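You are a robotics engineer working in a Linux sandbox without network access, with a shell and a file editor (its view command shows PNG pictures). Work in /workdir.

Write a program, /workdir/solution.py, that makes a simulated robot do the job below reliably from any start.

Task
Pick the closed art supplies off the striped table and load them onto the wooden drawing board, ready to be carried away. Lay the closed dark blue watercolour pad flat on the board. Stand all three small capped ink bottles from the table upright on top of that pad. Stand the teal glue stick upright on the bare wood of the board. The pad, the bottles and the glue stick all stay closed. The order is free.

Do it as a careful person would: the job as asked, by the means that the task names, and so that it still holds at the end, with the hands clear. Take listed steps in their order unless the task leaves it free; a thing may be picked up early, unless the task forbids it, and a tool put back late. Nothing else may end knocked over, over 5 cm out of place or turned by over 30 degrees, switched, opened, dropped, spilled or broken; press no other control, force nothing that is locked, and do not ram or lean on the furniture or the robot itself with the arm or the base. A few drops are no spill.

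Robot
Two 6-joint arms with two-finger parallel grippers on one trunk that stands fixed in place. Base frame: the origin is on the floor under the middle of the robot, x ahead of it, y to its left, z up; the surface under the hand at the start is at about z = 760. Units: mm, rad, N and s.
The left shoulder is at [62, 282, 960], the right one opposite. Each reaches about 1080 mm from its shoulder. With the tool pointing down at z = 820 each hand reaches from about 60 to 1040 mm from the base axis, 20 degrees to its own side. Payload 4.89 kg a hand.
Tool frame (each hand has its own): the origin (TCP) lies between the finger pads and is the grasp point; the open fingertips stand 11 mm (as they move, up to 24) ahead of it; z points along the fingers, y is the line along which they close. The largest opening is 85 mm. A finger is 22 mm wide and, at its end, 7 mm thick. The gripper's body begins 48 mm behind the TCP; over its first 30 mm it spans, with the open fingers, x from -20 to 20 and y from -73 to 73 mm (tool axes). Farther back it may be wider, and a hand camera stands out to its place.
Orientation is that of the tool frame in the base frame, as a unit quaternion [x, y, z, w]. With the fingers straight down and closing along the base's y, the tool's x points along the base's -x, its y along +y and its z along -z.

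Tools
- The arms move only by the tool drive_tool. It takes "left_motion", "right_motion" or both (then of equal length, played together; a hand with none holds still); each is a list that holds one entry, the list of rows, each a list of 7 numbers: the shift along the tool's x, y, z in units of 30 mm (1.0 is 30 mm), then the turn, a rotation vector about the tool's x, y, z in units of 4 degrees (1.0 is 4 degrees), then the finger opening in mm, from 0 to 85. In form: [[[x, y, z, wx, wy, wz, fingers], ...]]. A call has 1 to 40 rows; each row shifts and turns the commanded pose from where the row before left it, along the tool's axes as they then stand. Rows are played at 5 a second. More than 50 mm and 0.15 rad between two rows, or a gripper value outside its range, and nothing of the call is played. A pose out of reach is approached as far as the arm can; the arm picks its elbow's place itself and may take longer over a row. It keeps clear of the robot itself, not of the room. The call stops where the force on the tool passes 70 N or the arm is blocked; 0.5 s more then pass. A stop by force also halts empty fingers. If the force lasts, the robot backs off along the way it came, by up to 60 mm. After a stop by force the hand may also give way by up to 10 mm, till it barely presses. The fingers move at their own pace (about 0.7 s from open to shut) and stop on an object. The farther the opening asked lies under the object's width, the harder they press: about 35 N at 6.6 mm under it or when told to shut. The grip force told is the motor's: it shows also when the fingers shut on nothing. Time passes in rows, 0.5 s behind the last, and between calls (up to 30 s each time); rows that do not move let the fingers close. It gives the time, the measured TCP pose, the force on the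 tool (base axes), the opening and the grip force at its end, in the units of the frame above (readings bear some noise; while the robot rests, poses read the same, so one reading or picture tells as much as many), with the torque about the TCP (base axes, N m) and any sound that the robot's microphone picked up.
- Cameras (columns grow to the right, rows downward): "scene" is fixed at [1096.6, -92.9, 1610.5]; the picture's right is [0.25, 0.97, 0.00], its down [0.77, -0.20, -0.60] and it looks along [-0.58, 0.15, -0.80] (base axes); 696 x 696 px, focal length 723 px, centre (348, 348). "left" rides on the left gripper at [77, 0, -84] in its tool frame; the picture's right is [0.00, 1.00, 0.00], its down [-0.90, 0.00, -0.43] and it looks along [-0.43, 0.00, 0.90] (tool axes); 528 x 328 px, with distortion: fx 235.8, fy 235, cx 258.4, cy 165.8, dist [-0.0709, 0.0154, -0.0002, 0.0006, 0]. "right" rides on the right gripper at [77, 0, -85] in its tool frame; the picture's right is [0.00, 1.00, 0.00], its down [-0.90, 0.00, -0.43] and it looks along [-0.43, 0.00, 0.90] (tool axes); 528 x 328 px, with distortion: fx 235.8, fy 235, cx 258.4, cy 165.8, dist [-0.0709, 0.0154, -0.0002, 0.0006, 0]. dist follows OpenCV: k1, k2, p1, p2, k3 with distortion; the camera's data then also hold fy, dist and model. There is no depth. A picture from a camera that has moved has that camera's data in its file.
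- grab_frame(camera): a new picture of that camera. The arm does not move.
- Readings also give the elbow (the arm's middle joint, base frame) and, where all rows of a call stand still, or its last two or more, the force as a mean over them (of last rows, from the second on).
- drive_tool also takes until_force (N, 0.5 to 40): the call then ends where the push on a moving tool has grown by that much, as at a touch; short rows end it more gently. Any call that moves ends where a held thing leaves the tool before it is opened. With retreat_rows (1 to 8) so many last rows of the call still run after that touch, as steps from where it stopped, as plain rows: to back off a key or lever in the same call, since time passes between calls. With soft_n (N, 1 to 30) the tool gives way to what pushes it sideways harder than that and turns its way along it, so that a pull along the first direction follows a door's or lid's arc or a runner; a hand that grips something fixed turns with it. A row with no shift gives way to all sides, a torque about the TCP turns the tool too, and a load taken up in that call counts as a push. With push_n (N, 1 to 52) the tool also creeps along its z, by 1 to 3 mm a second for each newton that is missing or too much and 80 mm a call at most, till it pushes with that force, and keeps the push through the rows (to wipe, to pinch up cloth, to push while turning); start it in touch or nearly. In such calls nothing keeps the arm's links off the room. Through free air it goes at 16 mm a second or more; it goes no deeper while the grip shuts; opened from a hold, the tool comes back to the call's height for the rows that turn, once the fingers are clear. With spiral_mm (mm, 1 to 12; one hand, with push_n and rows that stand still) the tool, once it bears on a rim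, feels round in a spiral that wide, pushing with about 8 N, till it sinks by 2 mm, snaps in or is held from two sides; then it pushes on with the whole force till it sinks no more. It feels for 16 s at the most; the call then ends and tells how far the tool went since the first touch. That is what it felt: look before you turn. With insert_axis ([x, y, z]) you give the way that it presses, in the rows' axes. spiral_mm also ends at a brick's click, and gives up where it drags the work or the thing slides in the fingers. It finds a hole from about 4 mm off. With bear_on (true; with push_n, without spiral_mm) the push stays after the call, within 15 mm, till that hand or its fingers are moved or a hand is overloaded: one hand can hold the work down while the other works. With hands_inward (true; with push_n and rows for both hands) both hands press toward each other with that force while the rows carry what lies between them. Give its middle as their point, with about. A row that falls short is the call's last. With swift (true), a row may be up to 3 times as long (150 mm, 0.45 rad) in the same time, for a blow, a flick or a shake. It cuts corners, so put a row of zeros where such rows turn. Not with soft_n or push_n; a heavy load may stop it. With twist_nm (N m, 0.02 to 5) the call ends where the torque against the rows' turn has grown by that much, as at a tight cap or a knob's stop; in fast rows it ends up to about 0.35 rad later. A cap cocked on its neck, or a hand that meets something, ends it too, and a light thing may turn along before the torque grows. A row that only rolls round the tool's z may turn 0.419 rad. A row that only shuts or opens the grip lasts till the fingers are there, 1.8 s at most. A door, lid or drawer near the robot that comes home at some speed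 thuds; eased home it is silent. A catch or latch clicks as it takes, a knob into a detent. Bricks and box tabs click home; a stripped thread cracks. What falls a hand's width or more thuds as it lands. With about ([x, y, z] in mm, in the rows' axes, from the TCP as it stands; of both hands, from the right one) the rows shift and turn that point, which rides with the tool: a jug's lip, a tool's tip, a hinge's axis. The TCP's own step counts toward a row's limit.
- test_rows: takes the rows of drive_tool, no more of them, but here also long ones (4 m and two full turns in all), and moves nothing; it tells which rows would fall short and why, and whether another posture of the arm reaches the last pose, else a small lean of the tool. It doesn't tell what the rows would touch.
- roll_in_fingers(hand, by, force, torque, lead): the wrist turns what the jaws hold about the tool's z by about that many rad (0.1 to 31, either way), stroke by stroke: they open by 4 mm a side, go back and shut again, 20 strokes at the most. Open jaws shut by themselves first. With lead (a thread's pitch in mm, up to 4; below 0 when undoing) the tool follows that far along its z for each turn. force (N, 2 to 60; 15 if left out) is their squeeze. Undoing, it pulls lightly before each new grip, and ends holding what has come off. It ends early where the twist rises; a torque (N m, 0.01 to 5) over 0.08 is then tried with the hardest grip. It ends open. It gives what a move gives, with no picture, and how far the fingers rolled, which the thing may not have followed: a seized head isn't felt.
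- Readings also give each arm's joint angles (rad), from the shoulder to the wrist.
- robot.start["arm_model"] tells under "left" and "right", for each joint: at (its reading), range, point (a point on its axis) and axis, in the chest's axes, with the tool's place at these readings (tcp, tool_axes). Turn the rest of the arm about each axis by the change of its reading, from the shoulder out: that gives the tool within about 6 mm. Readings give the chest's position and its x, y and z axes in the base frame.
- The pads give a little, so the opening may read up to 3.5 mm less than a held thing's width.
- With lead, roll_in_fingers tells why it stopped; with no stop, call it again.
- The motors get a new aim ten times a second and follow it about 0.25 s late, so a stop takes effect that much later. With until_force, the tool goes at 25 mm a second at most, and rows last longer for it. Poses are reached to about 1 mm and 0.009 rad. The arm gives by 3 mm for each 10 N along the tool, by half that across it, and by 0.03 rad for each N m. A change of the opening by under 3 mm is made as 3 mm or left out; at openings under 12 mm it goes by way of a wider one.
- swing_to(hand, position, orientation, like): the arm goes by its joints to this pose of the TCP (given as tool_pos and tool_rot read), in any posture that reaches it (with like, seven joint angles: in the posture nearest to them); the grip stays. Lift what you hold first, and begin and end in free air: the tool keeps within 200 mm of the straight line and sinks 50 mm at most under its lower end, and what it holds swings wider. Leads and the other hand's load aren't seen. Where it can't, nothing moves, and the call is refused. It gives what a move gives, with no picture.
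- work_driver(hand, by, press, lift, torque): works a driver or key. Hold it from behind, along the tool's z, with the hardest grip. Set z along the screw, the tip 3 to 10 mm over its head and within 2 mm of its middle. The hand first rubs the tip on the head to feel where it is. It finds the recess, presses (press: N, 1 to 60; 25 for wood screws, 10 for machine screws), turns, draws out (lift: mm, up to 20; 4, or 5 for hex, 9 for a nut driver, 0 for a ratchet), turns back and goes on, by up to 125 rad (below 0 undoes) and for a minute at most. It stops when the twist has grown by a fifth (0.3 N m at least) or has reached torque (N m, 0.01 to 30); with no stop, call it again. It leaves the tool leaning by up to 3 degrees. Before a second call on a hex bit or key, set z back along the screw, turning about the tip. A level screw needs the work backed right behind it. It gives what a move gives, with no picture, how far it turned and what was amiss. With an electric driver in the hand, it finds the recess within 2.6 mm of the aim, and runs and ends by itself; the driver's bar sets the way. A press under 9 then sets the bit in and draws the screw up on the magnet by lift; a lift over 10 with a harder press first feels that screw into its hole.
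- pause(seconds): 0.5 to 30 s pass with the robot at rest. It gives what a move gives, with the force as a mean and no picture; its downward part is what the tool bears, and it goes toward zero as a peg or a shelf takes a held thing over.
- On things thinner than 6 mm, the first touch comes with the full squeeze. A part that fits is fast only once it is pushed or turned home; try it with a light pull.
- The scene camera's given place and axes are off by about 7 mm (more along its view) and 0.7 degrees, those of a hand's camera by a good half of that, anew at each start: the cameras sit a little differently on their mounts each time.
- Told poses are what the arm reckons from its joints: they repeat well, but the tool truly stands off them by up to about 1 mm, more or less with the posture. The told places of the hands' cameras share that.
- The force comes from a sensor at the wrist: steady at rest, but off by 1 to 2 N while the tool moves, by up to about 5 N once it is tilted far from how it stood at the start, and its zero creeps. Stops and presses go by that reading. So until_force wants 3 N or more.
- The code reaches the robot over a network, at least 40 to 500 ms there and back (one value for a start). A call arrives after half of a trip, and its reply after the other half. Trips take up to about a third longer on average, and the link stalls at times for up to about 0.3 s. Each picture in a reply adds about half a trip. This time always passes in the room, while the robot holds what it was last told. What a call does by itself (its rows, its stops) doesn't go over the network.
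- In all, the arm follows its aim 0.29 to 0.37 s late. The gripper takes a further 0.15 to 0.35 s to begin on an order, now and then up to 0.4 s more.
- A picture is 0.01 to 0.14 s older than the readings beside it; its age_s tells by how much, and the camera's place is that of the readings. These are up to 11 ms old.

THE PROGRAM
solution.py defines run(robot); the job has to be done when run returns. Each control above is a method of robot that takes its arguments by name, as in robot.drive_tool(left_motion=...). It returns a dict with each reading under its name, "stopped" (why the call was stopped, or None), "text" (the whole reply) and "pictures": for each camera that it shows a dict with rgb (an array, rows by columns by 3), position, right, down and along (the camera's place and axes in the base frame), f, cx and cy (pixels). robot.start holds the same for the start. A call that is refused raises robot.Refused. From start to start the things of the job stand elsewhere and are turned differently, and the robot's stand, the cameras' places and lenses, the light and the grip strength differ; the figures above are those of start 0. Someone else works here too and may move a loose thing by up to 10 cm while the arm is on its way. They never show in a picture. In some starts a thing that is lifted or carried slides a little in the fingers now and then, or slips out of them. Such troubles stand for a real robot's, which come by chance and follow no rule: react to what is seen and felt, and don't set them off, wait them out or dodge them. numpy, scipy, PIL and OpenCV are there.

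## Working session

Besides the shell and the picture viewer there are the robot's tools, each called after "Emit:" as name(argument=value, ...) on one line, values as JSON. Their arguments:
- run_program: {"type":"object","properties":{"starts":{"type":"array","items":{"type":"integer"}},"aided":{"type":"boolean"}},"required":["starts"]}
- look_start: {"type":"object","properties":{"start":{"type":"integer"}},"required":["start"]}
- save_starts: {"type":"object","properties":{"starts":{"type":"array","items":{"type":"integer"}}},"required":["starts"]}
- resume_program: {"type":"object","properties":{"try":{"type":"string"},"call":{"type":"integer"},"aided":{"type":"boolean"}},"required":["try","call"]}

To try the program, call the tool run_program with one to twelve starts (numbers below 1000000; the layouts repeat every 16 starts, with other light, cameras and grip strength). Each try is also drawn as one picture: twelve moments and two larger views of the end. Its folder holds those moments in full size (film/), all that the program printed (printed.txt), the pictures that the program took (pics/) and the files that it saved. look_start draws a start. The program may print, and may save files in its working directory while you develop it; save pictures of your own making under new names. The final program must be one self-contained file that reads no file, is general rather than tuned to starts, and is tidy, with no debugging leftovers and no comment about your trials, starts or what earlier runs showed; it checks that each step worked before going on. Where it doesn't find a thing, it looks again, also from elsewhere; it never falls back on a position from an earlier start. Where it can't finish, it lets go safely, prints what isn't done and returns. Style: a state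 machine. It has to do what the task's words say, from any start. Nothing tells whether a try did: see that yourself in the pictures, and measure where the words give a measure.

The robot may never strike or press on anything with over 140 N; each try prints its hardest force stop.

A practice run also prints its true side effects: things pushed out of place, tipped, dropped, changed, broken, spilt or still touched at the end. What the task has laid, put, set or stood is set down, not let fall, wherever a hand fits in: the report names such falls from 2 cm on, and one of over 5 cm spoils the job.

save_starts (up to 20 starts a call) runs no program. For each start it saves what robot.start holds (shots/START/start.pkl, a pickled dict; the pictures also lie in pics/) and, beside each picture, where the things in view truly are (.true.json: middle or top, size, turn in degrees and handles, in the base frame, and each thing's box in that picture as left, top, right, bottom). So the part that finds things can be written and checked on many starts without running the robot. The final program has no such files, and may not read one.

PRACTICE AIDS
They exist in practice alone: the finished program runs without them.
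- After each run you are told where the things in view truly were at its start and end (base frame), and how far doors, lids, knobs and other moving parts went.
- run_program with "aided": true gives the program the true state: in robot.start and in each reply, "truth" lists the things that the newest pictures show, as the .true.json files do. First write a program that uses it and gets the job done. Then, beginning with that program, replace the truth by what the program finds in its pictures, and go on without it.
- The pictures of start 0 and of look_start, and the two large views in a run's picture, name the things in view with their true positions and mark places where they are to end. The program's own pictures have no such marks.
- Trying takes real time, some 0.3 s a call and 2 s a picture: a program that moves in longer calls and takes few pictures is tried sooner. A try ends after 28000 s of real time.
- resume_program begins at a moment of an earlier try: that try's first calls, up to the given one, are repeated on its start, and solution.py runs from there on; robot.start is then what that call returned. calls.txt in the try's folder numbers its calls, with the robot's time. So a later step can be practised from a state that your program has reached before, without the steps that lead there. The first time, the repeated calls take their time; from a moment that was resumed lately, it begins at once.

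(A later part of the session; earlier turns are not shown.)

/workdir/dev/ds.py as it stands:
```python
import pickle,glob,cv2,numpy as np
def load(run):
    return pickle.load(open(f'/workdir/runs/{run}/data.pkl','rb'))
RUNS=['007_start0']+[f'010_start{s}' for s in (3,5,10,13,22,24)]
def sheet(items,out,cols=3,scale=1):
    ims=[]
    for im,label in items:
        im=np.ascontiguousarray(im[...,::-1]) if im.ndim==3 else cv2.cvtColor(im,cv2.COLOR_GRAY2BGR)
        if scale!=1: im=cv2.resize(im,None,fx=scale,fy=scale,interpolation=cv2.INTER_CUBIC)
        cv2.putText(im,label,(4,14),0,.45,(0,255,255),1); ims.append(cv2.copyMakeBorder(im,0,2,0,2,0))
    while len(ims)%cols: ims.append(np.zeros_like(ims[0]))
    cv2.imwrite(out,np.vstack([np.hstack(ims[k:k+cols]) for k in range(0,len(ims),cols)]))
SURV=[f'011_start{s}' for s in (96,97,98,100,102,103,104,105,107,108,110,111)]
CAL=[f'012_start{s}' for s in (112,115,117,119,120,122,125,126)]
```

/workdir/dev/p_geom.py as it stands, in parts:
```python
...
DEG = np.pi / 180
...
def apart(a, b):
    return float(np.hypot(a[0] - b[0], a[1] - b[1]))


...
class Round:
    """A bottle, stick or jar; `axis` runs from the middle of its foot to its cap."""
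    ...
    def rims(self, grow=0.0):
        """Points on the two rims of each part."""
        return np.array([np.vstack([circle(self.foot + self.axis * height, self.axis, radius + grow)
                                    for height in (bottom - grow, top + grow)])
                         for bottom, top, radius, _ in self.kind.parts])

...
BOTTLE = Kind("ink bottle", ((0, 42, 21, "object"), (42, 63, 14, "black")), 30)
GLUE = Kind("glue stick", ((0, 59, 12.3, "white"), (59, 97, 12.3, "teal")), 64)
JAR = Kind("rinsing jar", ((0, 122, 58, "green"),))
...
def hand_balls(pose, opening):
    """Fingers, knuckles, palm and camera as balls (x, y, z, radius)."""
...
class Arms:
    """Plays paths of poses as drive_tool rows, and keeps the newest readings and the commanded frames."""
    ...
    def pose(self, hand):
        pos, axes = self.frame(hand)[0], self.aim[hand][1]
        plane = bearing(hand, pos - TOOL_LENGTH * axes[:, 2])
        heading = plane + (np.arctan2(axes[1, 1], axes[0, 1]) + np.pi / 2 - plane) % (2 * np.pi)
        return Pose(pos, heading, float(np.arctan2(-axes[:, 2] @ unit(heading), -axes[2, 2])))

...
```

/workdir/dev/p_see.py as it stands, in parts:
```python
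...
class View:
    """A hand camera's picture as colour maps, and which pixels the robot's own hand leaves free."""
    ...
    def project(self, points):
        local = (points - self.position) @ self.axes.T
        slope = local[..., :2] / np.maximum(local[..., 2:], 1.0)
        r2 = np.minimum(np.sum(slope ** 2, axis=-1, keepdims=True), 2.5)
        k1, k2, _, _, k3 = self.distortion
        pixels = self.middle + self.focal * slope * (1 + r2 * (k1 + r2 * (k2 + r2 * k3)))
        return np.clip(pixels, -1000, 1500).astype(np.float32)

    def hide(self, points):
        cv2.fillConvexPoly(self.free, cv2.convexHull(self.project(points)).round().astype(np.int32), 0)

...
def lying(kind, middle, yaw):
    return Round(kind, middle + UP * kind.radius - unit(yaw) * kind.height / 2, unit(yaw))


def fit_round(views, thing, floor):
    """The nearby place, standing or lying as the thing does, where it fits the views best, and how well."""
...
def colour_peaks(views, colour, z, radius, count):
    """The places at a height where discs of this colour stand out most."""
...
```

Emit:
run_program(starts=[337,338,339,340,341,342,344,345,347,348,349,350])

```text
start 337: the program ran to its end; ended at 214 s after 124 calls; force stops 0; side effects: none; picture: runs/018_start337/film.png
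truly, at the start (base frame, mm): small watercolour block middle [465.0, -69.0, 765.0], turned 100.0 degrees; drawing board middle [541.0, 288.0, 763.0], turned 86.0 degrees; red ink bottle middle [520.0, -260.0, 791.0], turned -90.0 degrees; green ink bottle middle [630.0, -300.0, 791.0], turned -90.0 degrees; blue ink bottle middle [650.0, 0.0, 791.0], turned -90.0 degrees; glue stick middle [782.0, 174.0, 808.0], turned 10.0 degrees; lid middle [630.0, -300.0, 818.0], turned -90.0 degrees; lid middle [520.0, -260.0, 818.0], turned -90.0 degrees; mixing flap middle [790.0, -215.0, 772.0], turned to 180.0 degrees (shut 0.0, open 180.0); paper towel middle [770.0, -145.0, 760.0], its own corners [[717.0, -64.0, 761.0], [690.0, -201.0, 760.0], [823.0, -227.0, 760.0], [849.0, -89.0, 761.0]], 0% lying open; lid middle [650.0, 0.0, 818.0], turned -90.0 degrees; mixing dish middle [745.0, -410.0, 767.0], turned -87.0 degrees; pearl green pan middle [860.0, -253.0, 767.0], turned -90.0 degrees; pearl blue pan middle [860.0, -237.0, 767.0], turned -90.0 degrees; silver pan middle [860.0, -221.0, 767.0], turned -90.0 degrees; bright gold pan middle [861.0, -205.0, 767.0], turned -90.0 degrees
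truly, at the end (base frame, mm): small watercolour block middle [575.0, 224.0, 771.0], turned 86.0 degrees; drawing board middle [541.0, 288.0, 763.0], turned 86.0 degrees; red ink bottle middle [600.0, 222.0, 809.0], turned -117.0 degrees; green ink bottle middle [546.0, 173.0, 809.0], turned -39.0 degrees; blue ink bottle middle [554.0, 276.0, 809.0], turned -66.0 degrees; glue stick middle [611.0, 388.0, 814.0], turned 37.0 degrees; lid middle [554.0, 276.0, 836.0], turned -66.0 degrees; lid middle [600.0, 222.0, 836.0], turned -117.0 degrees; lid middle [546.0, 173.0, 836.0], turned -39.0 degrees; small watercolour block cover middle [577.0, 224.0, 778.0], turned to -0.0 degrees (shut 0.0, open 180.0); paper towel middle [770.0, -145.0, 760.0], its own corners [[717.0, -64.0, 761.0], [690.0, -201.0, 760.0], [823.0, -227.0, 760.0], [849.0, -89.0, 761.0]], 0% lying open; mixing flap middle [790.0, -215.0, 772.0], turned to 180.0 degrees (shut 0.0, open 180.0)
truly, parts that move: mixing flap turns from 0 (shut) to 180 (open) degrees: 180 at the start, 180 to 180 on the way, 180 at the end; small watercolour block cover turns from 0 (shut) to 180 (open) degrees: -0 at the start, -0 to -0 on the way, -0 at the end
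Done.

start 338: the program ran to its end; ended at 247 s after 142 calls; force stops 0; side effects: none; picture: runs/018_start338/film.png
truly, at the start (base frame, mm): small watercolour block middle [547.0, -52.0, 765.0], turned 104.0 degrees; drawing board middle [581.0, 289.0, 763.0], turned 0.0 degrees; red ink bottle middle [570.0, -210.0, 791.0], turned -90.0 degrees; green ink bottle middle [680.0, -250.0, 791.0], turned -90.0 degrees; blue ink bottle middle [700.0, 50.0, 791.0], turned -90.0 degrees; glue stick middle [852.0, 463.0, 808.0], turned 36.0 degrees; lid middle [680.0, -250.0, 818.0], turned -90.0 degrees; lid middle [570.0, -210.0, 818.0], turned -90.0 degrees; mixing dish middle [795.0, -360.0, 767.0], turned -87.0 degrees; mixing flap middle [840.0, -165.0, 772.0], turned to 180.0 degrees (shut 0.0, open 180.0); small watercolour block cover middle [548.0, -52.0, 772.0], turned to -0.0 degrees (shut 0.0, open 180.0); paper towel middle [820.0, -95.0, 760.0], its own corners [[767.0, -14.0, 761.0], [740.0, -151.0, 760.0], [873.0, -177.0, 760.0], [899.0, -39.0, 761.0]], 0% lying open; pearl green pan middle [910.0, -203.0, 767.0], turned -90.0 degrees; pearl blue pan middle [910.0, -187.0, 767.0], turned -90.0 degrees; lid middle [700.0, 50.0, 818.0], turned -90.0 degrees; silver pan middle [910.0, -171.0, 767.0], turned -90.0 degrees
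truly, at the end (base frame, mm): small watercolour block middle [664.0, 290.0, 771.0], turned 90.0 degrees; drawing board middle [581.0, 289.0, 763.0], turned 0.0 degrees; red ink bottle middle [689.0, 289.0, 809.0], turned -64.0 degrees; green ink bottle middle [637.0, 237.0, 809.0], turned -53.0 degrees; blue ink bottle middle [638.0, 341.0, 809.0], turned -65.0 degrees; glue stick middle [510.0, 351.0, 814.0], turned 32.0 degrees; lid middle [638.0, 341.0, 836.0], turned -65.0 degrees; lid middle [637.0, 237.0, 836.0], turned -53.0 degrees; lid middle [689.0, 289.0, 836.0], turned -64.0 degrees; small watercolour block cover middle [666.0, 290.0, 778.0], turned to -0.0 degrees (shut 0.0, open 180.0)
truly, parts that move: mixing flap turns from 0 (shut) to 180 (open) degrees: 180 at the start, 180 to 180 on the way, 180 at the end; small watercolour block cover turns from 0 (shut) to 180 (open) degrees: -0 at the start, -0 to -0 on the way, -0 at the end; tube drawer slides from 0 (shut) to 300 (open) mm: 0 at the start, 0 to 0 on the way, 0 at the end; brush drawer slides from 0 (shut) to 300 (open) mm: 0 at the start, 0 to 0 on the way, 0 at the end
Done.

start 339: the program ran to its end; ended at 211 s after 124 calls; force stops 0; side effects: none; picture: runs/018_start339/film.png
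truly, at the start (base frame, mm): small watercolour block middle [583.0, -77.0, 765.0], turned 8.0 degrees; drawing board middle [651.0, 273.0, 763.0], turned -123.0 degrees; red ink bottle middle [620.0, -260.0, 791.0], turned -90.0 degrees; green ink bottle middle [730.0, -300.0, 791.0], turned -90.0 degrees; blue ink bottle middle [750.0, 0.0, 791.0], turned -90.0 degrees; glue stick middle [1040.0, 153.0, 808.0], turned -104.0 degrees; lid middle [620.0, -260.0, 818.0], turned -90.0 degrees; lid middle [730.0, -300.0, 818.0], turned -90.0 degrees; small watercolour block cover middle [583.0, -79.0, 772.0], turned to -0.0 degrees (shut 0.0, open 180.0); blank sheet middle [875.0, 590.0, 760.0], its own corners [[795.0, 667.0, 761.0], [806.0, 502.0, 761.0], [956.0, 513.0, 761.0], [944.0, 677.0, 761.0]], 0% lying open; lid middle [750.0, 0.0, 818.0], turned -90.0 degrees; mixing dish middle [845.0, -410.0, 767.0], turned -87.0 degrees; mixing flap middle [890.0, -215.0, 772.0], turned to 180.0 degrees (shut 0.0, open 180.0); paper towel middle [870.0, -145.0, 760.0], its own corners [[817.0, -64.0, 761.0], [790.0, -201.0, 760.0], [923.0, -227.0, 760.0], [949.0, -89.0, 761.0]], 0% lying open; pearl green pan middle [960.0, -253.0, 767.0], turned -90.0 degrees; pearl blue pan middle [960.0, -237.0, 767.0], turned -90.0 degrees
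truly, at the end (base frame, mm): small watercolour block middle [617.0, 221.0, 771.0], turned 57.0 degrees; drawing board middle [651.0, 273.0, 763.0], turned -123.0 degrees; red ink bottle middle [639.0, 204.0, 809.0], turned -25.0 degrees; green ink bottle middle [569.0, 190.0, 809.0], turned -48.0 degrees; blue ink bottle middle [624.0, 279.0, 809.0], turned -69.0 degrees; glue stick middle [803.0, 338.0, 814.0], turned -93.0 degrees; lid middle [624.0, 279.0, 836.0], turned -69.0 degrees; lid middle [569.0, 190.0, 836.0], turned -48.0 degrees; lid middle [639.0, 204.0, 836.0], turned -25.0 degrees; small watercolour block cover middle [618.0, 220.0, 778.0], turned to -0.0 degrees (shut 0.0, open 180.0)
truly, parts that move: small watercolour block cover turns from 0 (shut) to 180 (open) degrees: -0 at the start, -0 to -0 on the way, -0 at the end; mixing flap turns from 0 (shut) to 180 (open) degrees: 180 at the start, 180 to 180 on the way, 180 at the end; brush drawer slides from 0 (shut) to 300 (open) mm: 0 at the start, 0 to 0 on the way, 0 at the end; tube drawer slides from 0 (shut) to 300 (open) mm: 0 at the start, 0 to 0 on the way, 0 at the end
Done.

start 340: the program ran to its end; ended at 234 s after 124 calls; force stops 0; side effects: none; picture: runs/018_start340/film.png
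truly, at the start (base frame, mm): small watercolour block middle [537.0, -45.0, 765.0], turned -114.0 degrees; drawing board middle [734.0, 279.0, 763.0], turned -175.0 degrees; red ink bottle middle [570.0, -260.0, 791.0], turned -90.0 degrees; green ink bottle middle [680.0, -300.0, 791.0], turned -90.0 degrees; blue ink bottle middle [700.0, 0.0, 791.0], turned -90.0 degrees; glue stick middle [955.0, 204.0, 808.0], turned -16.0 degrees; lid middle [570.0, -260.0, 818.0], turned -90.0 degrees; lid middle [680.0, -300.0, 818.0], turned -90.0 degrees; small watercolour block cover middle [536.0, -45.0, 772.0], turned to -0.0 degrees (shut 0.0, open 180.0); lid middle [700.0, 0.0, 818.0], turned -90.0 degrees; paper towel middle [820.0, -145.0, 760.0], its own corners [[767.0, -64.0, 761.0], [740.0, -201.0, 760.0], [873.0, -227.0, 760.0], [899.0, -89.0, 761.0]], 0% lying open; mixing flap middle [840.0, -215.0, 772.0], turned to 180.0 degrees (shut 0.0, open 180.0); mixing dish middle [795.0, -410.0, 767.0], turned -87.0 degrees; pearl pink pan middle [911.0, -173.0, 767.0], turned -90.0 degrees; pale gold pan middle [911.0, -189.0, 767.0], turned -90.0 degrees; deep gold pan middle [911.0, -157.0, 767.0], turned -90.0 degrees
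truly, at the end (base frame, mm): small watercolour block middle [649.0, 273.0, 771.0], turned -85.0 degrees; drawing board middle [734.0, 279.0, 763.0], turned -175.0 degrees; red ink bottle middle [672.0, 275.0, 809.0], turned -62.0 degrees; green ink bottle middle [623.0, 218.0, 809.0], turned -49.0 degrees; blue ink bottle middle [618.0, 322.0, 809.0], turned -63.0 degrees; glue stick middle [843.0, 225.0, 814.0], turned -15.0 degrees; lid middle [618.0, 322.0, 836.0], turned -63.0 degrees; lid middle [623.0, 218.0, 836.0], turned -49.0 degrees; lid middle [672.0, 275.0, 836.0], turned -62.0 degrees; small watercolour block cover middle [648.0, 273.0, 778.0], turned to -0.0 degrees (shut 0.0, open 180.0)
truly, parts that move: small watercolour block cover turns from 0 (shut) to 180 (open) degrees: -0 at the start, -0 to -0 on the way, -0 at the end; mixing flap turns from 0 (shut) to 180 (open) degrees: 180 at the start, 180 to 180 on the way, 180 at the end; brush drawer slides from 0 (shut) to 300 (open) mm: 0 at the start, 0 to 0 on the way, 0 at the end; tube drawer slides from 0 (shut) to 300 (open) mm: 0 at the start, 0 to 0 on the way, 0 at the end
Done.

start 341: the program ran to its end; ended at 232 s after 142 calls; force stops 0; side effects: none; picture: runs/018_start341/film.png
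truly, at the start (base frame, mm): small watercolour block middle [557.0, -174.0, 765.0], turned 162.0 degrees; drawing board middle [625.0, 144.0, 763.0], turned 177.0 degrees; red ink bottle middle [570.0, -310.0, 791.0], turned -90.0 degrees; green ink bottle middle [680.0, -350.0, 791.0], turned -90.0 degrees; blue ink bottle middle [700.0, -50.0, 791.0], turned -90.0 degrees; glue stick middle [1031.0, 75.0, 808.0], turned -75.0 degrees; lid middle [680.0, -350.0, 818.0], turned -90.0 degrees; lid middle [570.0, -310.0, 818.0], turned -90.0 degrees; lid middle [700.0, -50.0, 818.0], turned -90.0 degrees; mixing dish middle [795.0, -460.0, 767.0], turned -87.0 degrees; small watercolour block cover middle [557.0, -173.0, 772.0], turned to -0.0 degrees (shut 0.0, open 180.0); mixing flap middle [840.0, -265.0, 772.0], turned to 180.0 degrees (shut 0.0, open 180.0); paper towel middle [820.0, -195.0, 760.0], its own corners [[767.0, -114.0, 761.0], [740.0, -251.0, 760.0], [873.0, -277.0, 760.0], [899.0, -139.0, 761.0]], 0% lying open; pearl green pan middle [910.0, -303.0, 767.0], turned -90.0 degrees; pearl blue pan middle [910.0, -287.0, 767.0], turned -90.0 degrees; silver pan middle [910.0, -271.0, 767.0], turned -90.0 degrees
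truly, at the end (base frame, mm): small watercolour block middle [623.0, 144.0, 771.0], turned 87.0 degrees; drawing board middle [625.0, 144.0, 763.0], turned 177.0 degrees; red ink bottle middle [651.0, 142.0, 809.0], turned -113.0 degrees; green ink bottle middle [596.0, 93.0, 809.0], turned -50.0 degrees; blue ink bottle middle [601.0, 197.0, 809.0], turned -70.0 degrees; glue stick middle [762.0, 75.0, 814.0], turned -48.0 degrees; lid middle [601.0, 197.0, 836.0], turned -70.0 degrees; lid middle [651.0, 142.0, 836.0], turned -113.0 degrees; lid middle [596.0, 93.0, 836.0], turned -50.0 degrees; small watercolour block cover middle [625.0, 144.0, 778.0], turned to -0.0 degrees (shut 0.0, open 180.0)
truly, parts that move: small watercolour block cover turns from 0 (shut) to 180 (open) degrees: -0 at the start, -0 to -0 on the way, -0 at the end; mixing flap turns from 0 (shut) to 180 (open) degrees: 180 at the start, 180 to 180 on the way, 180 at the end; brush drawer slides from 0 (shut) to 300 (open) mm: 0 at the start, 0 to 0 on the way, 0 at the end; tube drawer slides from 0 (shut) to 300 (open) mm: 0 at the start, 0 to 0 on the way, 0 at the end
Done.

start 342: the program ran to its end; ended at 244 s after 124 calls; force stops 0; side effects: none; picture: runs/018_start342/film.png
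truly, at the start (base frame, mm): small watercolour block middle [498.0, -98.0, 765.0], turned 176.0 degrees; drawing board middle [597.0, 287.0, 763.0], turned -100.0 degrees; red ink bottle middle [520.0, -210.0, 791.0], turned -90.0 degrees; green ink bottle middle [630.0, -250.0, 791.0], turned -90.0 degrees; blue ink bottle middle [650.0, 50.0, 791.0], turned -90.0 degrees; glue stick middle [868.0, 232.0, 808.0], turned -132.0 degrees; lid middle [630.0, -250.0, 818.0], turned -90.0 degrees; lid middle [520.0, -210.0, 818.0], turned -90.0 degrees; mixing dish middle [745.0, -360.0, 767.0], turned -87.0 degrees; lid middle [650.0, 50.0, 818.0], turned -90.0 degrees; mixing flap middle [790.0, -165.0, 772.0], turned to 180.0 degrees (shut 0.0, open 180.0); small watercolour block cover middle [498.0, -97.0, 772.0], turned to -0.0 degrees (shut 0.0, open 180.0); paper towel middle [770.0, -95.0, 760.0], its own corners [[717.0, -14.0, 761.0], [690.0, -151.0, 760.0], [823.0, -177.0, 760.0], [849.0, -39.0, 761.0]], 0% lying open; pearl green pan middle [860.0, -203.0, 767.0], turned -90.0 degrees; pearl blue pan middle [860.0, -187.0, 767.0], turned -90.0 degrees; mint pan middle [882.0, -251.0, 767.0], turned -90.0 degrees
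truly, at the end (base frame, mm): small watercolour block middle [589.0, 224.0, 771.0], turned -100.0 degrees; drawing board middle [597.0, 287.0, 763.0], turned -100.0 degrees; red ink bottle middle [614.0, 214.0, 809.0], turned -3.0 degrees; green ink bottle middle [554.0, 177.0, 809.0], turned -54.0 degrees; blue ink bottle middle [573.0, 280.0, 809.0], turned -70.0 degrees; glue stick middle [680.0, 381.0, 814.0], turned -119.0 degrees; lid middle [573.0, 280.0, 836.0], turned -70.0 degrees; lid middle [614.0, 214.0, 836.0], turned -3.0 degrees; lid middle [554.0, 177.0, 836.0], turned -54.0 degrees; small watercolour block cover middle [588.0, 225.0, 778.0], turned to -0.0 degrees (shut 0.0, open 180.0)
truly, parts that move: mixing flap turns from 0 (shut) to 180 (open) degrees: 180 at the start, 180 to 180 on the way, 180 at the end; small watercolour block cover turns from 0 (shut) to 180 (open) degrees: -0 at the start, -0 to -0 on the way, -0 at the end; brush drawer slides from 0 (shut) to 300 (open) mm: 0 at the start, 0 to 0 on the way, 0 at the end
Done.

start 344: the program ran to its end; ended at 232 s after 125 calls; force stops 0; side effects: none; picture: runs/018_start344/film.png
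truly, at the start (base frame, mm): small watercolour block middle [532.0, -125.0, 765.0], turned 27.0 degrees; drawing board middle [622.0, 275.0, 763.0], turned 3.0 degrees; red ink bottle middle [570.0, -260.0, 791.0], turned -90.0 degrees; green ink bottle middle [680.0, -300.0, 791.0], turned -90.0 degrees; blue ink bottle middle [700.0, 0.0, 791.0], turned -90.0 degrees; glue stick middle [767.0, -17.0, 808.0], turned 9.0 degrees; lid middle [680.0, -300.0, 818.0], turned -90.0 degrees; lid middle [570.0, -260.0, 818.0], turned -90.0 degrees; mixing dish middle [795.0, -410.0, 767.0], turned -87.0 degrees; mixing flap middle [840.0, -215.0, 772.0], turned to 180.0 degrees (shut 0.0, open 180.0); small watercolour block cover middle [533.0, -126.0, 772.0], turned to -0.0 degrees (shut 0.0, open 180.0); paper towel middle [820.0, -145.0, 760.0], its own corners [[767.0, -64.0, 761.0], [740.0, -201.0, 760.0], [873.0, -227.0, 760.0], [899.0, -89.0, 761.0]], 0% lying open; pearl green pan middle [910.0, -253.0, 767.0], turned -90.0 degrees; lid middle [700.0, 0.0, 818.0], turned -90.0 degrees; pearl blue pan middle [910.0, -237.0, 767.0], turned -90.0 degrees; silver pan middle [910.0, -221.0, 767.0], turned -90.0 degrees
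truly, at the end (base frame, mm): small watercolour block middle [621.0, 275.0, 771.0], turned 93.0 degrees; drawing board middle [622.0, 275.0, 763.0], turned 3.0 degrees; red ink bottle middle [650.0, 276.0, 809.0], turned -62.0 degrees; green ink bottle middle [597.0, 220.0, 809.0], turned -48.0 degrees; blue ink bottle middle [595.0, 325.0, 809.0], turned -67.0 degrees; glue stick middle [767.0, 189.0, 814.0], turned 23.0 degrees; lid middle [595.0, 325.0, 836.0], turned -67.0 degrees; lid middle [597.0, 220.0, 836.0], turned -48.0 degrees; lid middle [650.0, 276.0, 836.0], turned -62.0 degrees; small watercolour block cover middle [623.0, 275.0, 778.0], turned to -0.0 degrees (shut 0.0, open 180.0)
truly, parts that move: mixing flap turns from 0 (shut) to 180 (open) degrees: 180 at the start, 180 to 180 on the way, 180 at the end; small watercolour block cover turns from 0 (shut) to 180 (open) degrees: -0 at the start, -0 to -0 on the way, -0 at the end; tube drawer slides from 0 (shut) to 300 (open) mm: 0 at the start, 0 to 0 on the way, 0 at the end; brush drawer slides from 0 (shut) to 300 (open) mm: 0 at the start, 0 to 0 on the way, 0 at the end
Done.

start 345: the program ran to its end; ended at 236 s after 144 calls; force stops 0; side effects: none; picture: runs/018_start345/film.png
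truly, at the start (base frame, mm): small watercolour block middle [486.0, -62.0, 765.0], turned 0.0 degrees; drawing board middle [576.0, 184.0, 763.0], turned -178.0 degrees; red ink bottle middle [520.0, -260.0, 791.0], turned -90.0 degrees; green ink bottle middle [630.0, -300.0, 791.0], turned -90.0 degrees; blue ink bottle middle [650.0, 0.0, 791.0], turned -90.0 degrees; glue stick middle [828.0, 245.0, 808.0], turned 166.0 degrees; lid middle [630.0, -300.0, 818.0], turned -90.0 degrees; mixing dish middle [745.0, -410.0, 767.0], turned -87.0 degrees; lid middle [520.0, -260.0, 818.0], turned -90.0 degrees; mixing flap middle [790.0, -215.0, 772.0], turned to 180.0 degrees (shut 0.0, open 180.0); sponge middle [890.0, -400.0, 776.0]; pearl green pan middle [860.0, -253.0, 767.0], turned -90.0 degrees; mint pan middle [882.0, -301.0, 767.0], turned -90.0 degrees; lime pan middle [882.0, -285.0, 767.0], turned -90.0 degrees; pearl blue pan middle [860.0, -237.0, 767.0], turned -90.0 degrees; deep blue pan middle [882.0, -269.0, 767.0], turned -90.0 degrees
truly, at the end (base frame, mm): small watercolour block middle [617.0, 202.0, 771.0], turned 92.0 degrees; drawing board middle [576.0, 184.0, 763.0], turned -178.0 degrees; red ink bottle middle [641.0, 203.0, 809.0], turned -120.0 degrees; green ink bottle middle [595.0, 150.0, 809.0], turned -47.0 degrees; blue ink bottle middle [591.0, 252.0, 809.0], turned -71.0 degrees; glue stick middle [467.0, 243.0, 814.0], turned 163.0 degrees; lid middle [591.0, 252.0, 836.0], turned -71.0 degrees; lid middle [641.0, 203.0, 836.0], turned -120.0 degrees; lid middle [595.0, 150.0, 836.0], turned -47.0 degrees; small watercolour block cover middle [618.0, 202.0, 778.0], turned to -0.0 degrees (shut 0.0, open 180.0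)
truly, parts that move: mixing flap turns from 0 (shut) to 180 (open) degrees: 180 at the start, 180 to 180 on the way, 180 at the end; small watercolour block cover turns from 0 (shut) to 180 (open) degrees: -0 at the start, -0 to -0 on the way, -0 at the end; brush drawer slides from 0 (shut) to 300 (open) mm: 0 at the start, 0 to 0 on the way, 0 at the end
Done.

start 347: the program ran to its end; ended at 246 s after 124 calls; force stops 0; side effects: none; picture: runs/018_start347/film.png
truly, at the start (base frame, mm): small watercolour block middle [491.0, -134.0, 765.0], turned 116.0 degrees; drawing board middle [539.0, 240.0, 763.0], turned -101.0 degrees; red ink bottle middle [520.0, -310.0, 791.0], turned -90.0 degrees; green ink bottle middle [630.0, -350.0, 791.0], turned -90.0 degrees; blue ink bottle middle [650.0, -50.0, 791.0], turned -90.0 degrees; glue stick middle [769.0, 245.0, 808.0], turned 110.0 degrees; lid middle [520.0, -310.0, 818.0], turned -90.0 degrees; lid middle [630.0, -350.0, 818.0], turned -90.0 degrees; small watercolour block cover middle [492.0, -133.0, 772.0], turned to -0.0 degrees (shut 0.0, open 180.0); lid middle [650.0, -50.0, 818.0], turned -90.0 degrees; mixing flap middle [790.0, -265.0, 772.0], turned to 180.0 degrees (shut 0.0, open 180.0); paper towel middle [770.0, -195.0, 760.0], its own corners [[717.0, -114.0, 761.0], [690.0, -251.0, 760.0], [823.0, -277.0, 760.0], [849.0, -139.0, 761.0]], 0% lying open; mixing dish middle [745.0, -460.0, 767.0], turned -87.0 degrees
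truly, at the end (base frame, mm): small watercolour block middle [566.0, 172.0, 771.0], turned 79.0 degrees; drawing board middle [539.0, 240.0, 763.0], turned -101.0 degrees; red ink bottle middle [589.0, 166.0, 809.0], turned 11.0 degrees; green ink bottle middle [531.0, 127.0, 809.0], turned -44.0 degrees; blue ink bottle middle [551.0, 229.0, 809.0], turned -67.0 degrees; glue stick middle [621.0, 332.0, 814.0], turned 117.0 degrees; lid middle [551.0, 229.0, 836.0], turned -67.0 degrees; lid middle [589.0, 166.0, 836.0], turned 11.0 degrees; lid middle [531.0, 127.0, 836.0], turned -44.0 degrees; small watercolour block cover middle [567.0, 171.0, 778.0], turned to -0.0 degrees (shut 0.0, open 180.0); paper towel middle [770.0, -195.0, 760.0], its own corners [[717.0, -114.0, 761.0], [690.0, -251.0, 760.0], [823.0, -277.0, 760.0], [849.0, -139.0, 761.0]], 0% lying open
truly, parts that move: small watercolour block cover turns from 0 (shut) to 180 (open) degrees: -0 at the start, -0 to -0 on the way, -0 at the end; mixing flap turns from 0 (shut) to 180 (open) degrees: 180 at the start, 180 to 180 on the way, 180 at the end
Done.

start 348: the program ran to its end; ended at 245 s after 145 calls; force stops 0; side effects: none; picture: runs/018_start348/film.png
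truly, at the start (base frame, mm): small watercolour block middle [592.0, -99.0, 765.0], turned -91.0 degrees; drawing board middle [608.0, 329.0, 763.0], turned 179.0 degrees; red ink bottle middle [570.0, -260.0, 791.0], turned -90.0 degrees; green ink bottle middle [680.0, -300.0, 791.0], turned -90.0 degrees; blue ink bottle middle [700.0, 0.0, 791.0], turned -90.0 degrees; glue stick middle [900.0, 133.0, 808.0], turned -6.0 degrees; lid middle [570.0, -260.0, 818.0], turned -90.0 degrees; lid middle [680.0, -300.0, 818.0], turned -90.0 degrees; small watercolour block cover middle [590.0, -99.0, 772.0], turned to -0.0 degrees (shut 0.0, open 180.0); lid middle [700.0, 0.0, 818.0], turned -90.0 degrees; mixing flap middle [840.0, -215.0, 772.0], turned to 180.0 degrees (shut 0.0, open 180.0); paper towel middle [820.0, -145.0, 760.0], its own corners [[767.0, -64.0, 761.0], [740.0, -201.0, 760.0], [873.0, -227.0, 760.0], [899.0, -89.0, 761.0]], 0% lying open; mixing dish middle [795.0, -410.0, 767.0], turned -87.0 degrees; pearl blue pan middle [910.0, -237.0, 767.0], turned -90.0 degrees; silver pan middle [910.0, -221.0, 767.0], turned -90.0 degrees; pearl green pan middle [910.0, -253.0, 767.0], turned -90.0 degrees
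truly, at the end (base frame, mm): small watercolour block middle [650.0, 327.0, 771.0], turned -91.0 degrees; drawing board middle [608.0, 329.0, 763.0], turned 179.0 degrees; red ink bottle middle [671.0, 326.0, 809.0], turned -73.0 degrees; green ink bottle middle [617.0, 273.0, 809.0], turned -46.0 degrees; blue ink bottle middle [624.0, 378.0, 809.0], turned -57.0 degrees; glue stick middle [501.0, 267.0, 814.0], turned 0.0 degrees; lid middle [624.0, 378.0, 836.0], turned -57.0 degrees; lid middle [617.0, 273.0, 836.0], turned -46.0 degrees; lid middle [671.0, 326.0, 836.0], turned -73.0 degrees; small watercolour block cover middle [648.0, 327.0, 778.0], turned to -0.0 degrees (shut 0.0, open 180.0)
truly, parts that move: small watercolour block cover turns from 0 (shut) to 180 (open) degrees: -0 at the start, -0 to -0 on the way, -0 at the end; mixing flap turns from 0 (shut) to 180 (open) degrees: 180 at the start, 180 to 180 on the way, 180 at the end; tube drawer slides from 0 (shut) to 300 (open) mm: 0 at the start, 0 to 0 on the way, 0 at the end
Done.

start 349: the program ran to its end; ended at 907 s after 438 calls; force stops 0; side effects: glue stick tipped; picture: runs/018_start349/film.png
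truly, at the start (base frame, mm): small watercolour block middle [535.0, -66.0, 765.0], turned -25.0 degrees; drawing board middle [584.0, 442.0, 763.0], turned -95.0 degrees; red ink bottle middle [570.0, -210.0, 791.0], turned -90.0 degrees; green ink bottle middle [680.0, -250.0, 791.0], turned -90.0 degrees; blue ink bottle middle [700.0, 50.0, 791.0], turned -90.0 degrees; glue stick middle [798.0, 195.0, 808.0], turned -26.0 degrees; lid middle [570.0, -210.0, 818.0], turned -90.0 degrees; small watercolour block cover middle [534.0, -67.0, 772.0], turned to -0.0 degrees (shut 0.0, open 180.0); lid middle [680.0, -250.0, 818.0], turned -90.0 degrees; lid middle [700.0, 50.0, 818.0], turned -90.0 degrees; paper towel middle [820.0, -95.0, 760.0], its own corners [[767.0, -14.0, 761.0], [740.0, -151.0, 760.0], [873.0, -177.0, 760.0], [899.0, -39.0, 761.0]], 0% lying open; mixing flap middle [840.0, -165.0, 772.0], turned to 180.0 degrees (shut 0.0, open 180.0); flower painting middle [893.0, 80.0, 761.0], its own corners [[814.0, 162.0, 762.0], [825.0, -7.0, 763.0], [970.0, 0.0, 762.0], [964.0, 165.0, 762.0]], 0% lying open
truly, at the end (base frame, mm): small watercolour block middle [619.0, 377.0, 771.0], turned -95.0 degrees; drawing board middle [584.0, 442.0, 763.0], turned -95.0 degrees; red ink bottle middle [641.0, 374.0, 809.0], turned -73.0 degrees; green ink bottle middle [587.0, 325.0, 809.0], turned -47.0 degrees; blue ink bottle middle [597.0, 429.0, 809.0], turned -61.0 degrees; glue stick middle [821.0, 325.0, 773.0], turned -57.0 degrees; lid middle [587.0, 325.0, 836.0], turned -47.0 degrees; lid middle [597.0, 429.0, 836.0], turned -61.0 degrees; lid middle [641.0, 374.0, 836.0], turned -73.0 degrees; small watercolour block cover middle [618.0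, 377.0, 778.0], turned to -0.0 degrees (shut 0.0, open 180.0)
truly, parts that move: small watercolour block cover turns from 0 (shut) to 180 (open) degrees: -0 at the start, -0 to -0 on the way, -0 at the end; mixing flap turns from 0 (shut) to 180 (open) degrees: 180 at the start, 180 to 180 on the way, 180 at the end; tube drawer slides from 0 (shut) to 300 (open) mm: 0 at the start, 0 to 0 on the way, 0 at the end; brush drawer slides from 0 (shut) to 300 (open) mm: 0 at the start, 0 to 0 on the way, 0 at the end
Not done: 1 x glue stick not standing in place

start 350: the program ran to its end; ended at 238 s after 143 calls; force stops 0; side effects: none; picture: runs/018_start350/film.png
truly, at the start (base frame, mm): small watercolour block middle [540.0, -46.0, 765.0], turned -41.0 degrees; drawing board middle [632.0, 322.0, 763.0], turned -171.0 degrees; red ink bottle middle [570.0, -260.0, 791.0], turned -90.0 degrees; green ink bottle middle [680.0, -300.0, 791.0], turned -90.0 degrees; blue ink bottle middle [700.0, 0.0, 791.0], turned -90.0 degrees; glue stick middle [976.0, 273.0, 808.0], turned -23.0 degrees; lid middle [570.0, -260.0, 818.0], turned -90.0 degrees; lid middle [680.0, -300.0, 818.0], turned -90.0 degrees; lid middle [700.0, 0.0, 818.0], turned -90.0 degrees; small watercolour block cover middle [539.0, -47.0, 772.0], turned to -0.0 degrees (shut 0.0, open 180.0); paper towel middle [820.0, -145.0, 760.0], its own corners [[767.0, -64.0, 761.0], [740.0, -201.0, 760.0], [873.0, -227.0, 760.0], [899.0, -89.0, 761.0]], 0% lying open; mixing flap middle [840.0, -215.0, 772.0], turned to 180.0 degrees (shut 0.0, open 180.0); pearl pink pan middle [911.0, -173.0, 767.0], turned -90.0 degrees; pale gold pan middle [911.0, -189.0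, 767.0], turned -90.0 degrees; deep gold pan middle [911.0, -157.0, 767.0], turned -90.0 degrees; bright gold pan middle [911.0, -205.0, 767.0], turned -90.0 degrees
truly, at the end (base frame, mm): small watercolour block middle [591.0, 314.0, 771.0], turned -81.0 degrees; drawing board middle [632.0, 322.0, 763.0], turned -171.0 degrees; red ink bottle middle [616.0, 317.0, 809.0], turned -58.0 degrees; green ink bottle middle [575.0, 259.0, 809.0], turned -39.0 degrees; blue ink bottle middle [556.0, 359.0, 809.0], turned -62.0 degrees; glue stick middle [785.0, 250.0, 814.0], turned -25.0 degrees; lid middle [556.0, 359.0, 836.0], turned -62.0 degrees; lid middle [616.0, 317.0, 836.0], turned -58.0 degrees; lid middle [575.0, 259.0, 836.0], turned -39.0 degrees; small watercolour block cover middle [590.0, 314.0, 778.0], turned to -0.0 degrees (shut 0.0, open 180.0)
truly, parts that move: small watercolour block cover turns from 0 (shut) to 180 (open) degrees: -0 at the start, -0 to -0 on the way, -0 at the end; mixing flap turns from 0 (shut) to 180 (open) degrees: 180 at the start, 180 to 180 on the way, 180 at the end; brush drawer slides from 0 (shut) to 300 (open) mm: 0 at the start, 0 to 0 on the way, 0 at the end; tube drawer slides from 0 (shut) to 300 (open) mm: 0 at the start, 0 to 0 on the way, 0 at the end
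Done.
```

```bash
cd /workdir/runs; sed -n '/PLAN.* g\[/,$p' 018_start349/log.txt | cut -c1-210 | head -40; for s in 338 341 345 348 350; do echo == $s; grep -B2 -A1 -E 'ABORT|STOP|SOUND|PUT_BACK|> LEAVE_PAD.*GRIP' 018_start$s/log.txt | cut -c1-150; done; echo; grep -h 'SET_DOWN >' 018_*/log.txt | awk '{print $NF}' | sort -n | tr '\n' ' '
```

```text
PLAN left g[799, 196, 808] h/l 173 0 -> [655.7 541.5 766. ] 204 0 z 860
    round REACH 0.80 [0. 0.]
    round REACH 0.87 [0. 0.]
  GRIP > CARRY w 24.8 gf 25.1 
    STOP CARRY 226.8 stopped in row 7 (left hand): the held thing left the tool; the commanded pose is now the measured one
  CARRY > LEAVE w 17.8 gf 0.0 
SURVEY t=244 ([619, 376, 766], 86) ([584, 442, 760], 85) i[587, 326, 810] i[641, 375, 810] i[597, 429, 810] g[886, -217, 772]L125 [0.76 0.69 0.61 0.23] [0.44L 0.28]
PLAN right g[886, -217, 772]L125 h/l 126 35 -> [ 750. -240.  760.] 259 -55 z 823
    round REACH 0.43 [-5.  7.]
  ABORT REACH
SURVEY t=272 ([619, 376, 766], 85) ([584, 442, 760], 85) i[587, 326, 810] i[641, 375, 810] i[597, 429, 810] g[886, -217, 772]L125 [0.76 0.69 0.61 0.22] [0.45L 0.28]
PLAN right g[886, -217, 772]L125 h/l 126 35 -> [ 750. -210.  760.] 261 -55 z 823
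    round REACH 0.42 [-5.  6.]
    STOP REACH 284.7 stopped in row 16 (right hand): the force on the tool changed by as much as was asked; the commanded pose now lies on the row's line, as far along as 
  ABORT REACH
SURVEY t=304 ([619, 376, 766], 85) ([584, 442, 760], 85) i[587, 325, 810] i[641, 375, 810] i[597, 429, 810] g[884, -219, 772]L125 [0.77 0.69 0.61 0.22] [0.45L 0.28]
PLAN right g[884, -219, 772]L125 h/l 306 -35 -> [ 740. -220.  760.] 185 55 z 823
    round REACH 0.32 [-1.  4.]
  ABORT REACH
SURVEY t=334 ([619, 376, 766], 85) ([584, 442, 760], 85) i[587, 326, 810] i[641, 375, 810] i[597, 429, 810] g[884, -219, 772]L125 [0.76 0.69 0.61 0.22] [0.44L 0.28]
PLAN right g[884, -219, 772]L125 h/l 306 -35 -> [ 750. -200.  760.] 187 55 z 823
    round REACH 0.32 [-1.  5.]
  ABORT REACH
SURVEY t=365 ([619, 376, 766], 85) ([584, 442, 760], 85) i[587, 326, 810] i[641, 375, 810] i[597, 429, 810] g[883, -218, 772]L125 [0.77 0.69 0.62 0.22] [0.44L 0.28]
PLAN right g[883, -218, 772]L125 h/l 306 -35 -> [ 740. -240.  760.] 184 55 z 823
    round REACH 0.32 [0. 4.]
  ABORT REACH
SURVEY t=394 ([620, 378, 766], 85) ([584, 442, 760], 85) i[587, 325, 810] i[641, 375, 810] i[597, 429, 810] g[884, -219, 772]L125 [0.76 0.68 0.60 0.23] [0.44L 0.28]
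PLAN right g[884, -219, 772]L125 h/l 306 -35 -> [ 750. -220.  760.] 185 55 z 823
    round REACH 0.32 [-2.  4.]
  ABORT REACH
SURVEY t=425 ([619, 376, 766], 85) ([584, 442, 760], 85) i[587, 326, 810] i[641, 375, 810] i[597, 429, 810] g[884, -219, 772]L125 [0.76 0.68 0.61 0.22] [0.44L 0.28]
PLAN right g[884, -219, 772]L125 h/l 306 -35 -> [ 750. -220.  760.] 185 55 z 823
    round REACH 0.32 [-1.  4.]
  ABORT REACH
SURVEY t=469 ([620, 378, 766], 86) ([584, 442, 760], 85) i[587, 325, 810] i[642, 375, 810] i[598, 429, 810] g[884, -219, 772]L125 [0.73 0.64 0.60 0.22] [0.43L 0.28L]
PLAN right g[884, -219, 772]L125 h/l 306 -35 -> [ 740. -240.  760.] 184 55 z 823
    round REACH 0.31 [-1.  4.]
  ABORT REACH
SURVEY t=496 ([619, 376, 766], 86) ([584, 442, 760], 85) i[587, 326, 810] i[641, 375, 810] i[597, 429, 810] g[883, -219, 772]L125 [0.76 0.69 0.61 0.22] [0.44L 0.28]
== 338
PLAN pad [547.5 -50.5 760. ] 104 j 72 g 14 slant 0.0 z 784.0 -> [623.  289.5 766. ] 90
    slab REACH_PAD blue 0.93 [ 1.5 -0.5] 0.0
    STOP REACH_PAD 36.4 stopped in row 20 (left hand): the force on the tool changed by as much as was asked; the commanded pose now lies on the row's
  ABORT REACH_PAD
SURVEY t=50 ([598, 5, 760], 103) ([580, 290, 760], 0) i[700, 50, 792] i[572, -210, 792] i[681, -251, 792] g[852, 464, 808] [0.73 0.68 0.64 0.35] [0.77
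== 341
PLAN pad [ 558. -172.  760.] 161 j 72 g 14 slant 0.0 z 784.0 -> [624.5 144.5 766. ] 88
    slab REACH_PAD blue 0.93 [-0.5 -0.5] 0.0
    STOP REACH_PAD 32.5 stopped in row 21 (left hand): the force on the tool changed by as much as was asked; the commanded pose now lies on the row's
  ABORT REACH_PAD
SURVEY t=48 ([552, -89, 760], 160) ([624, 145, 760], 177) i[700, -48, 792] i[680, -352, 792] i[570, -310, 792] g[1031, 76, 808] [0.76 0.65 0.64 0.36] 
== 345
    slab REACH_PAD blue 0.93 [-0.5  0. ] 0.0
    slab REACH_PAD blue 0.29 [4.  6.5] -0.2
  ABORT REACH_PAD
SURVEY t=52 ([490, -146, 760], 0) ([576, 184, 760], 2) i[650, 1, 792] i[522, -259, 792] i[629, -300, 792] g[828, 245, 808] [0.73 0.66 0.65 0.30] [0.74
== 348
    slab REACH_PAD blue 0.93 [-1.5 -1.5] -0.5
    slab REACH_PAD blue 0.94 [12. -2.] 0.0
  ABORT REACH_PAD
SURVEY t=51 ([590, -98, 760], 90) ([604, 328, 760], -1) i[698, -1, 792] i[572, -260, 792] i[680, -301, 792] g[898, 132, 808] [0.73 0.67 0.64 0.38] [0.
== 350
    round REACH 0.78 [3. 1.]
  GRIP > CARRY w 42.0 gf 33.0 
    STOP CARRY 153.1 stopped in row 1 (right hand): the held thing left the tool; the commanded pose is now the measured one
  CARRY > LEAVE w 33.2 gf 0.5 

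-2.3 -0.7 -0.6 -0.5 -0.5 -0.5 -0.4 -0.4 -0.4 -0.4 -0.4 -0.3 -0.3 -0.3 -0.3 -0.2 -0.1 -0.1 -0.1 -0.1 0.0 0.0 0.0 0.1 0.1 0.1 0.1 0.1 0.2 0.2 0.2 0.3 0.3 0.3 0.4 0.4 0.4 0.6 0.7 0.8 0.9 0.9 1.0 1.0 1.7 5.7 7.7 
```

View /workdir/runs/018_start349/film.png

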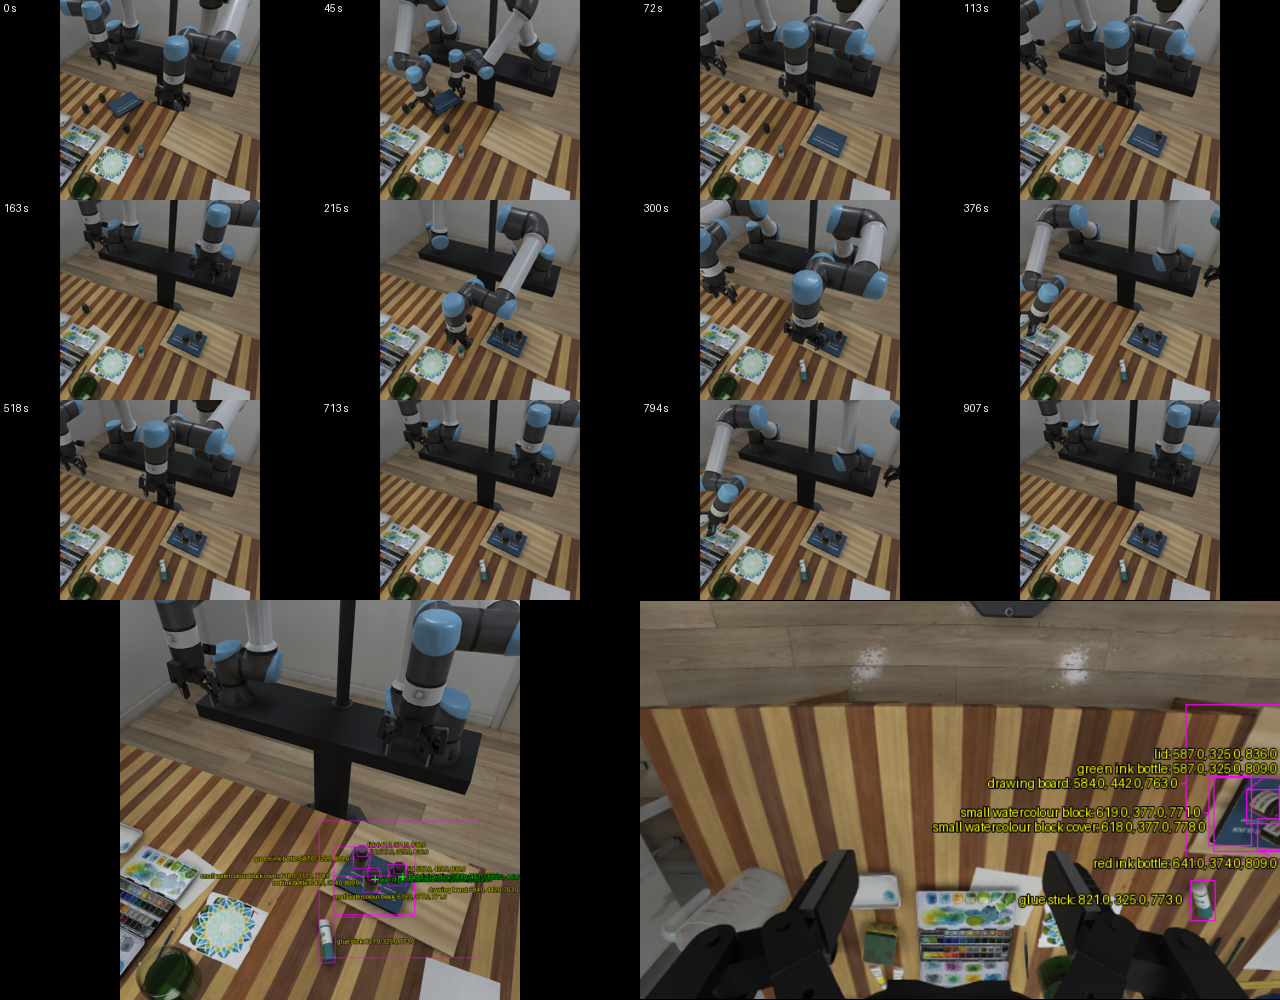

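```bash
cd /workdir/dev; cat > w0.py <<'EOF'
for f in ('p_geom','p_see','p_plan'): exec(open(f'/workdir/dev/{f}.py').read())
from ds import *
import time
np.set_printoptions(precision=2,suppress=True,linewidth=170)
KINDS={k.name:k for k in (BOTTLE,GLUE,JAR)}
def pose_of(x):
    r=x['reading']; h=x['cam']
    class R: start=r
    return Arms(R).pose(h), r[h+'_grip_width']
def groups(d):
    """surveys as index lists"""
    out=[];cur=[]
    for i,x in enumerate(d):
        if x['tag'] in('SURVEY','CALIBRATE'):
            if cur and apart(x['reading']['left_tool_pos'],[680,230])<8 and x['cam']=='left': out.append(cur); cur=[]
            cur.append(i)
        elif cur: out.append(cur); cur=[]
    return out+[cur]*bool(cur)
def view(d,i):
    x=d[i]; p,w=pose_of(x); m=[y for y in d if y['cam']==x['cam']][-1]['mount']
    v=View(x['cam'],x['pic'],x['balance'],m,hand_balls(p,w))
    for n,f,a in x['without']: v.hide(np.vstack(Round(KINDS[n],f,a).rims(2)))
    return v
def paint(V):
    m=V.maps; cols=dict(blue=(0,0,255),teal=(0,255,255),green=(0,255,0),black=(255,0,0),white=(255,255,255))
    im=sum(m[k][...,None]*np.array(c) for k,c in cols.items())
    return (np.clip(im,0,255)*(0.35+0.65*V.free[...,None])).astype(np.uint8)
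def crop(im,c,r=45):
    c=np.round(c).astype(int); im=cv2.copyMakeBorder(im,r,r,r,r,0); c=np.clip(c,0,[527,327]); return im[c[1]:c[1]+2*r,c[0]:c[0]+2*r]
EOF
cat > w1.py <<'EOF'
exec(open('w0.py').read())
d=load('018_start349'); G=groups(d); g=G[5]; V=[view(d,i) for i in g]; print(len(G),g)
items=[]
for c in ([821,325,773],[886,-217,772]):
    sel=[(i,v) for i,v in zip(g,V) if (np.abs(v.project(np.array(c))-[264,164])<[250,150]).all()][:4]
    items+=[(crop(d[i]['pic']['rgb'],v.project(np.array(c))),'') for i,v in sel]+[(crop(paint(v),v.project(np.array(c))),'') for i,v in sel]
sheet(items,'/tmp/a.png',cols=6,scale=2.8)
print(colour_peaks(V,'teal',778,12.3,14).round())
for yaw in (0,10,-10): t,s=fit_round(V,lying(GLUE,np.array([821.,325,760]),yaw*DEG),760); print(t.centre,t.yaw/DEG,s)
EOF
python w1.py; sed -n '/STOP CARRY/,+3p' ../runs/018_start350/log.txt | cut -c1-200;  grep -B7 -E 'dz (5.7|7.7)' ../runs/018_*/log.txt | cut -c14-130 | grep -v round
```

```text
27 [49, 50, 51, 52, 53, 54]
[[ 862. -188.  778.]
 [ 850.  344.  778.]
 [1070.  -92.  778.]
 [ 850. -140.  778.]
 [ 802. -108.  778.]
 [ 930. -152.  778.]
 [1074. -188.  778.]]
[822.  327.  772.3] 34.377467707849405 0.39737482124561296
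[821.  326.  772.3] 32.918311805232925 0.40591120513305873
[820.  326.  772.3] 32.97183463481174 0.4061831516328071
    STOP CARRY 153.1 stopped in row 1 (right hand): the held thing left the tool; the commanded pose is now the measured one
  CARRY > LEAVE w 33.2 gf 0.5 
SURVEY t=165 ([590, 312, 766], 99) ([633, 322, 760], 9) i[617, 317, 810] i[556, 359, 810] i[678, -297, 792] g[977, 273, 808] [0.75 0.68 0.62 0.40] [0.77 0.18]
PLAN right i[678, -297, 792] h/l 179 0 -> [573.  257.1 778.5] 224 0 z 826
tart342/log.txt-SURVEY t=119 ([588, 222, 766], 80) ([597, 286, 760], 80) i[572, 280, 810] i[628, -249, 792] i[524, -2
tart342/log.txt-PLAN right i[524, -211, 792] h/l 189 0 -> [613.1 217.9 778.5] 280 0 z 826
tart342/log.txt-  GRIP > CARRY w 41.2 gf 20.6 
tart342/log.txt-    slab CARRY blue 0.93 [0.  3.5] 0.5
tart342/log.txt-  CARRY > SET_DOWN w 40.9 gf 19.8 
tart342/log.txt:  SET_DOWN > LEAVE w 40.9 gf 19.9 dz 5.7

tart349/log.txt-SURVEY t=120 ([619, 376, 766], 86) ([584, 442, 760], 85) i[572, -210, 792] i[681, -250, 792] i[596, 4
tart349/log.txt-PLAN left i[572, -210, 792] h/l 139 0 -> [644.9 374.  778.5] 159 0 z 826
tart349/log.txt-  GRIP > CARRY w 41.1 gf 23.1 
tart349/log.txt-    slab CARRY blue 0.93 [-0.5  3.5] 0.0
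tart349/log.txt-  CARRY > SET_DOWN w 40.7 gf 22.2 
tart349/log.txt:  SET_DOWN > LEAVE w 40.7 gf 22.6 dz 7.7
```

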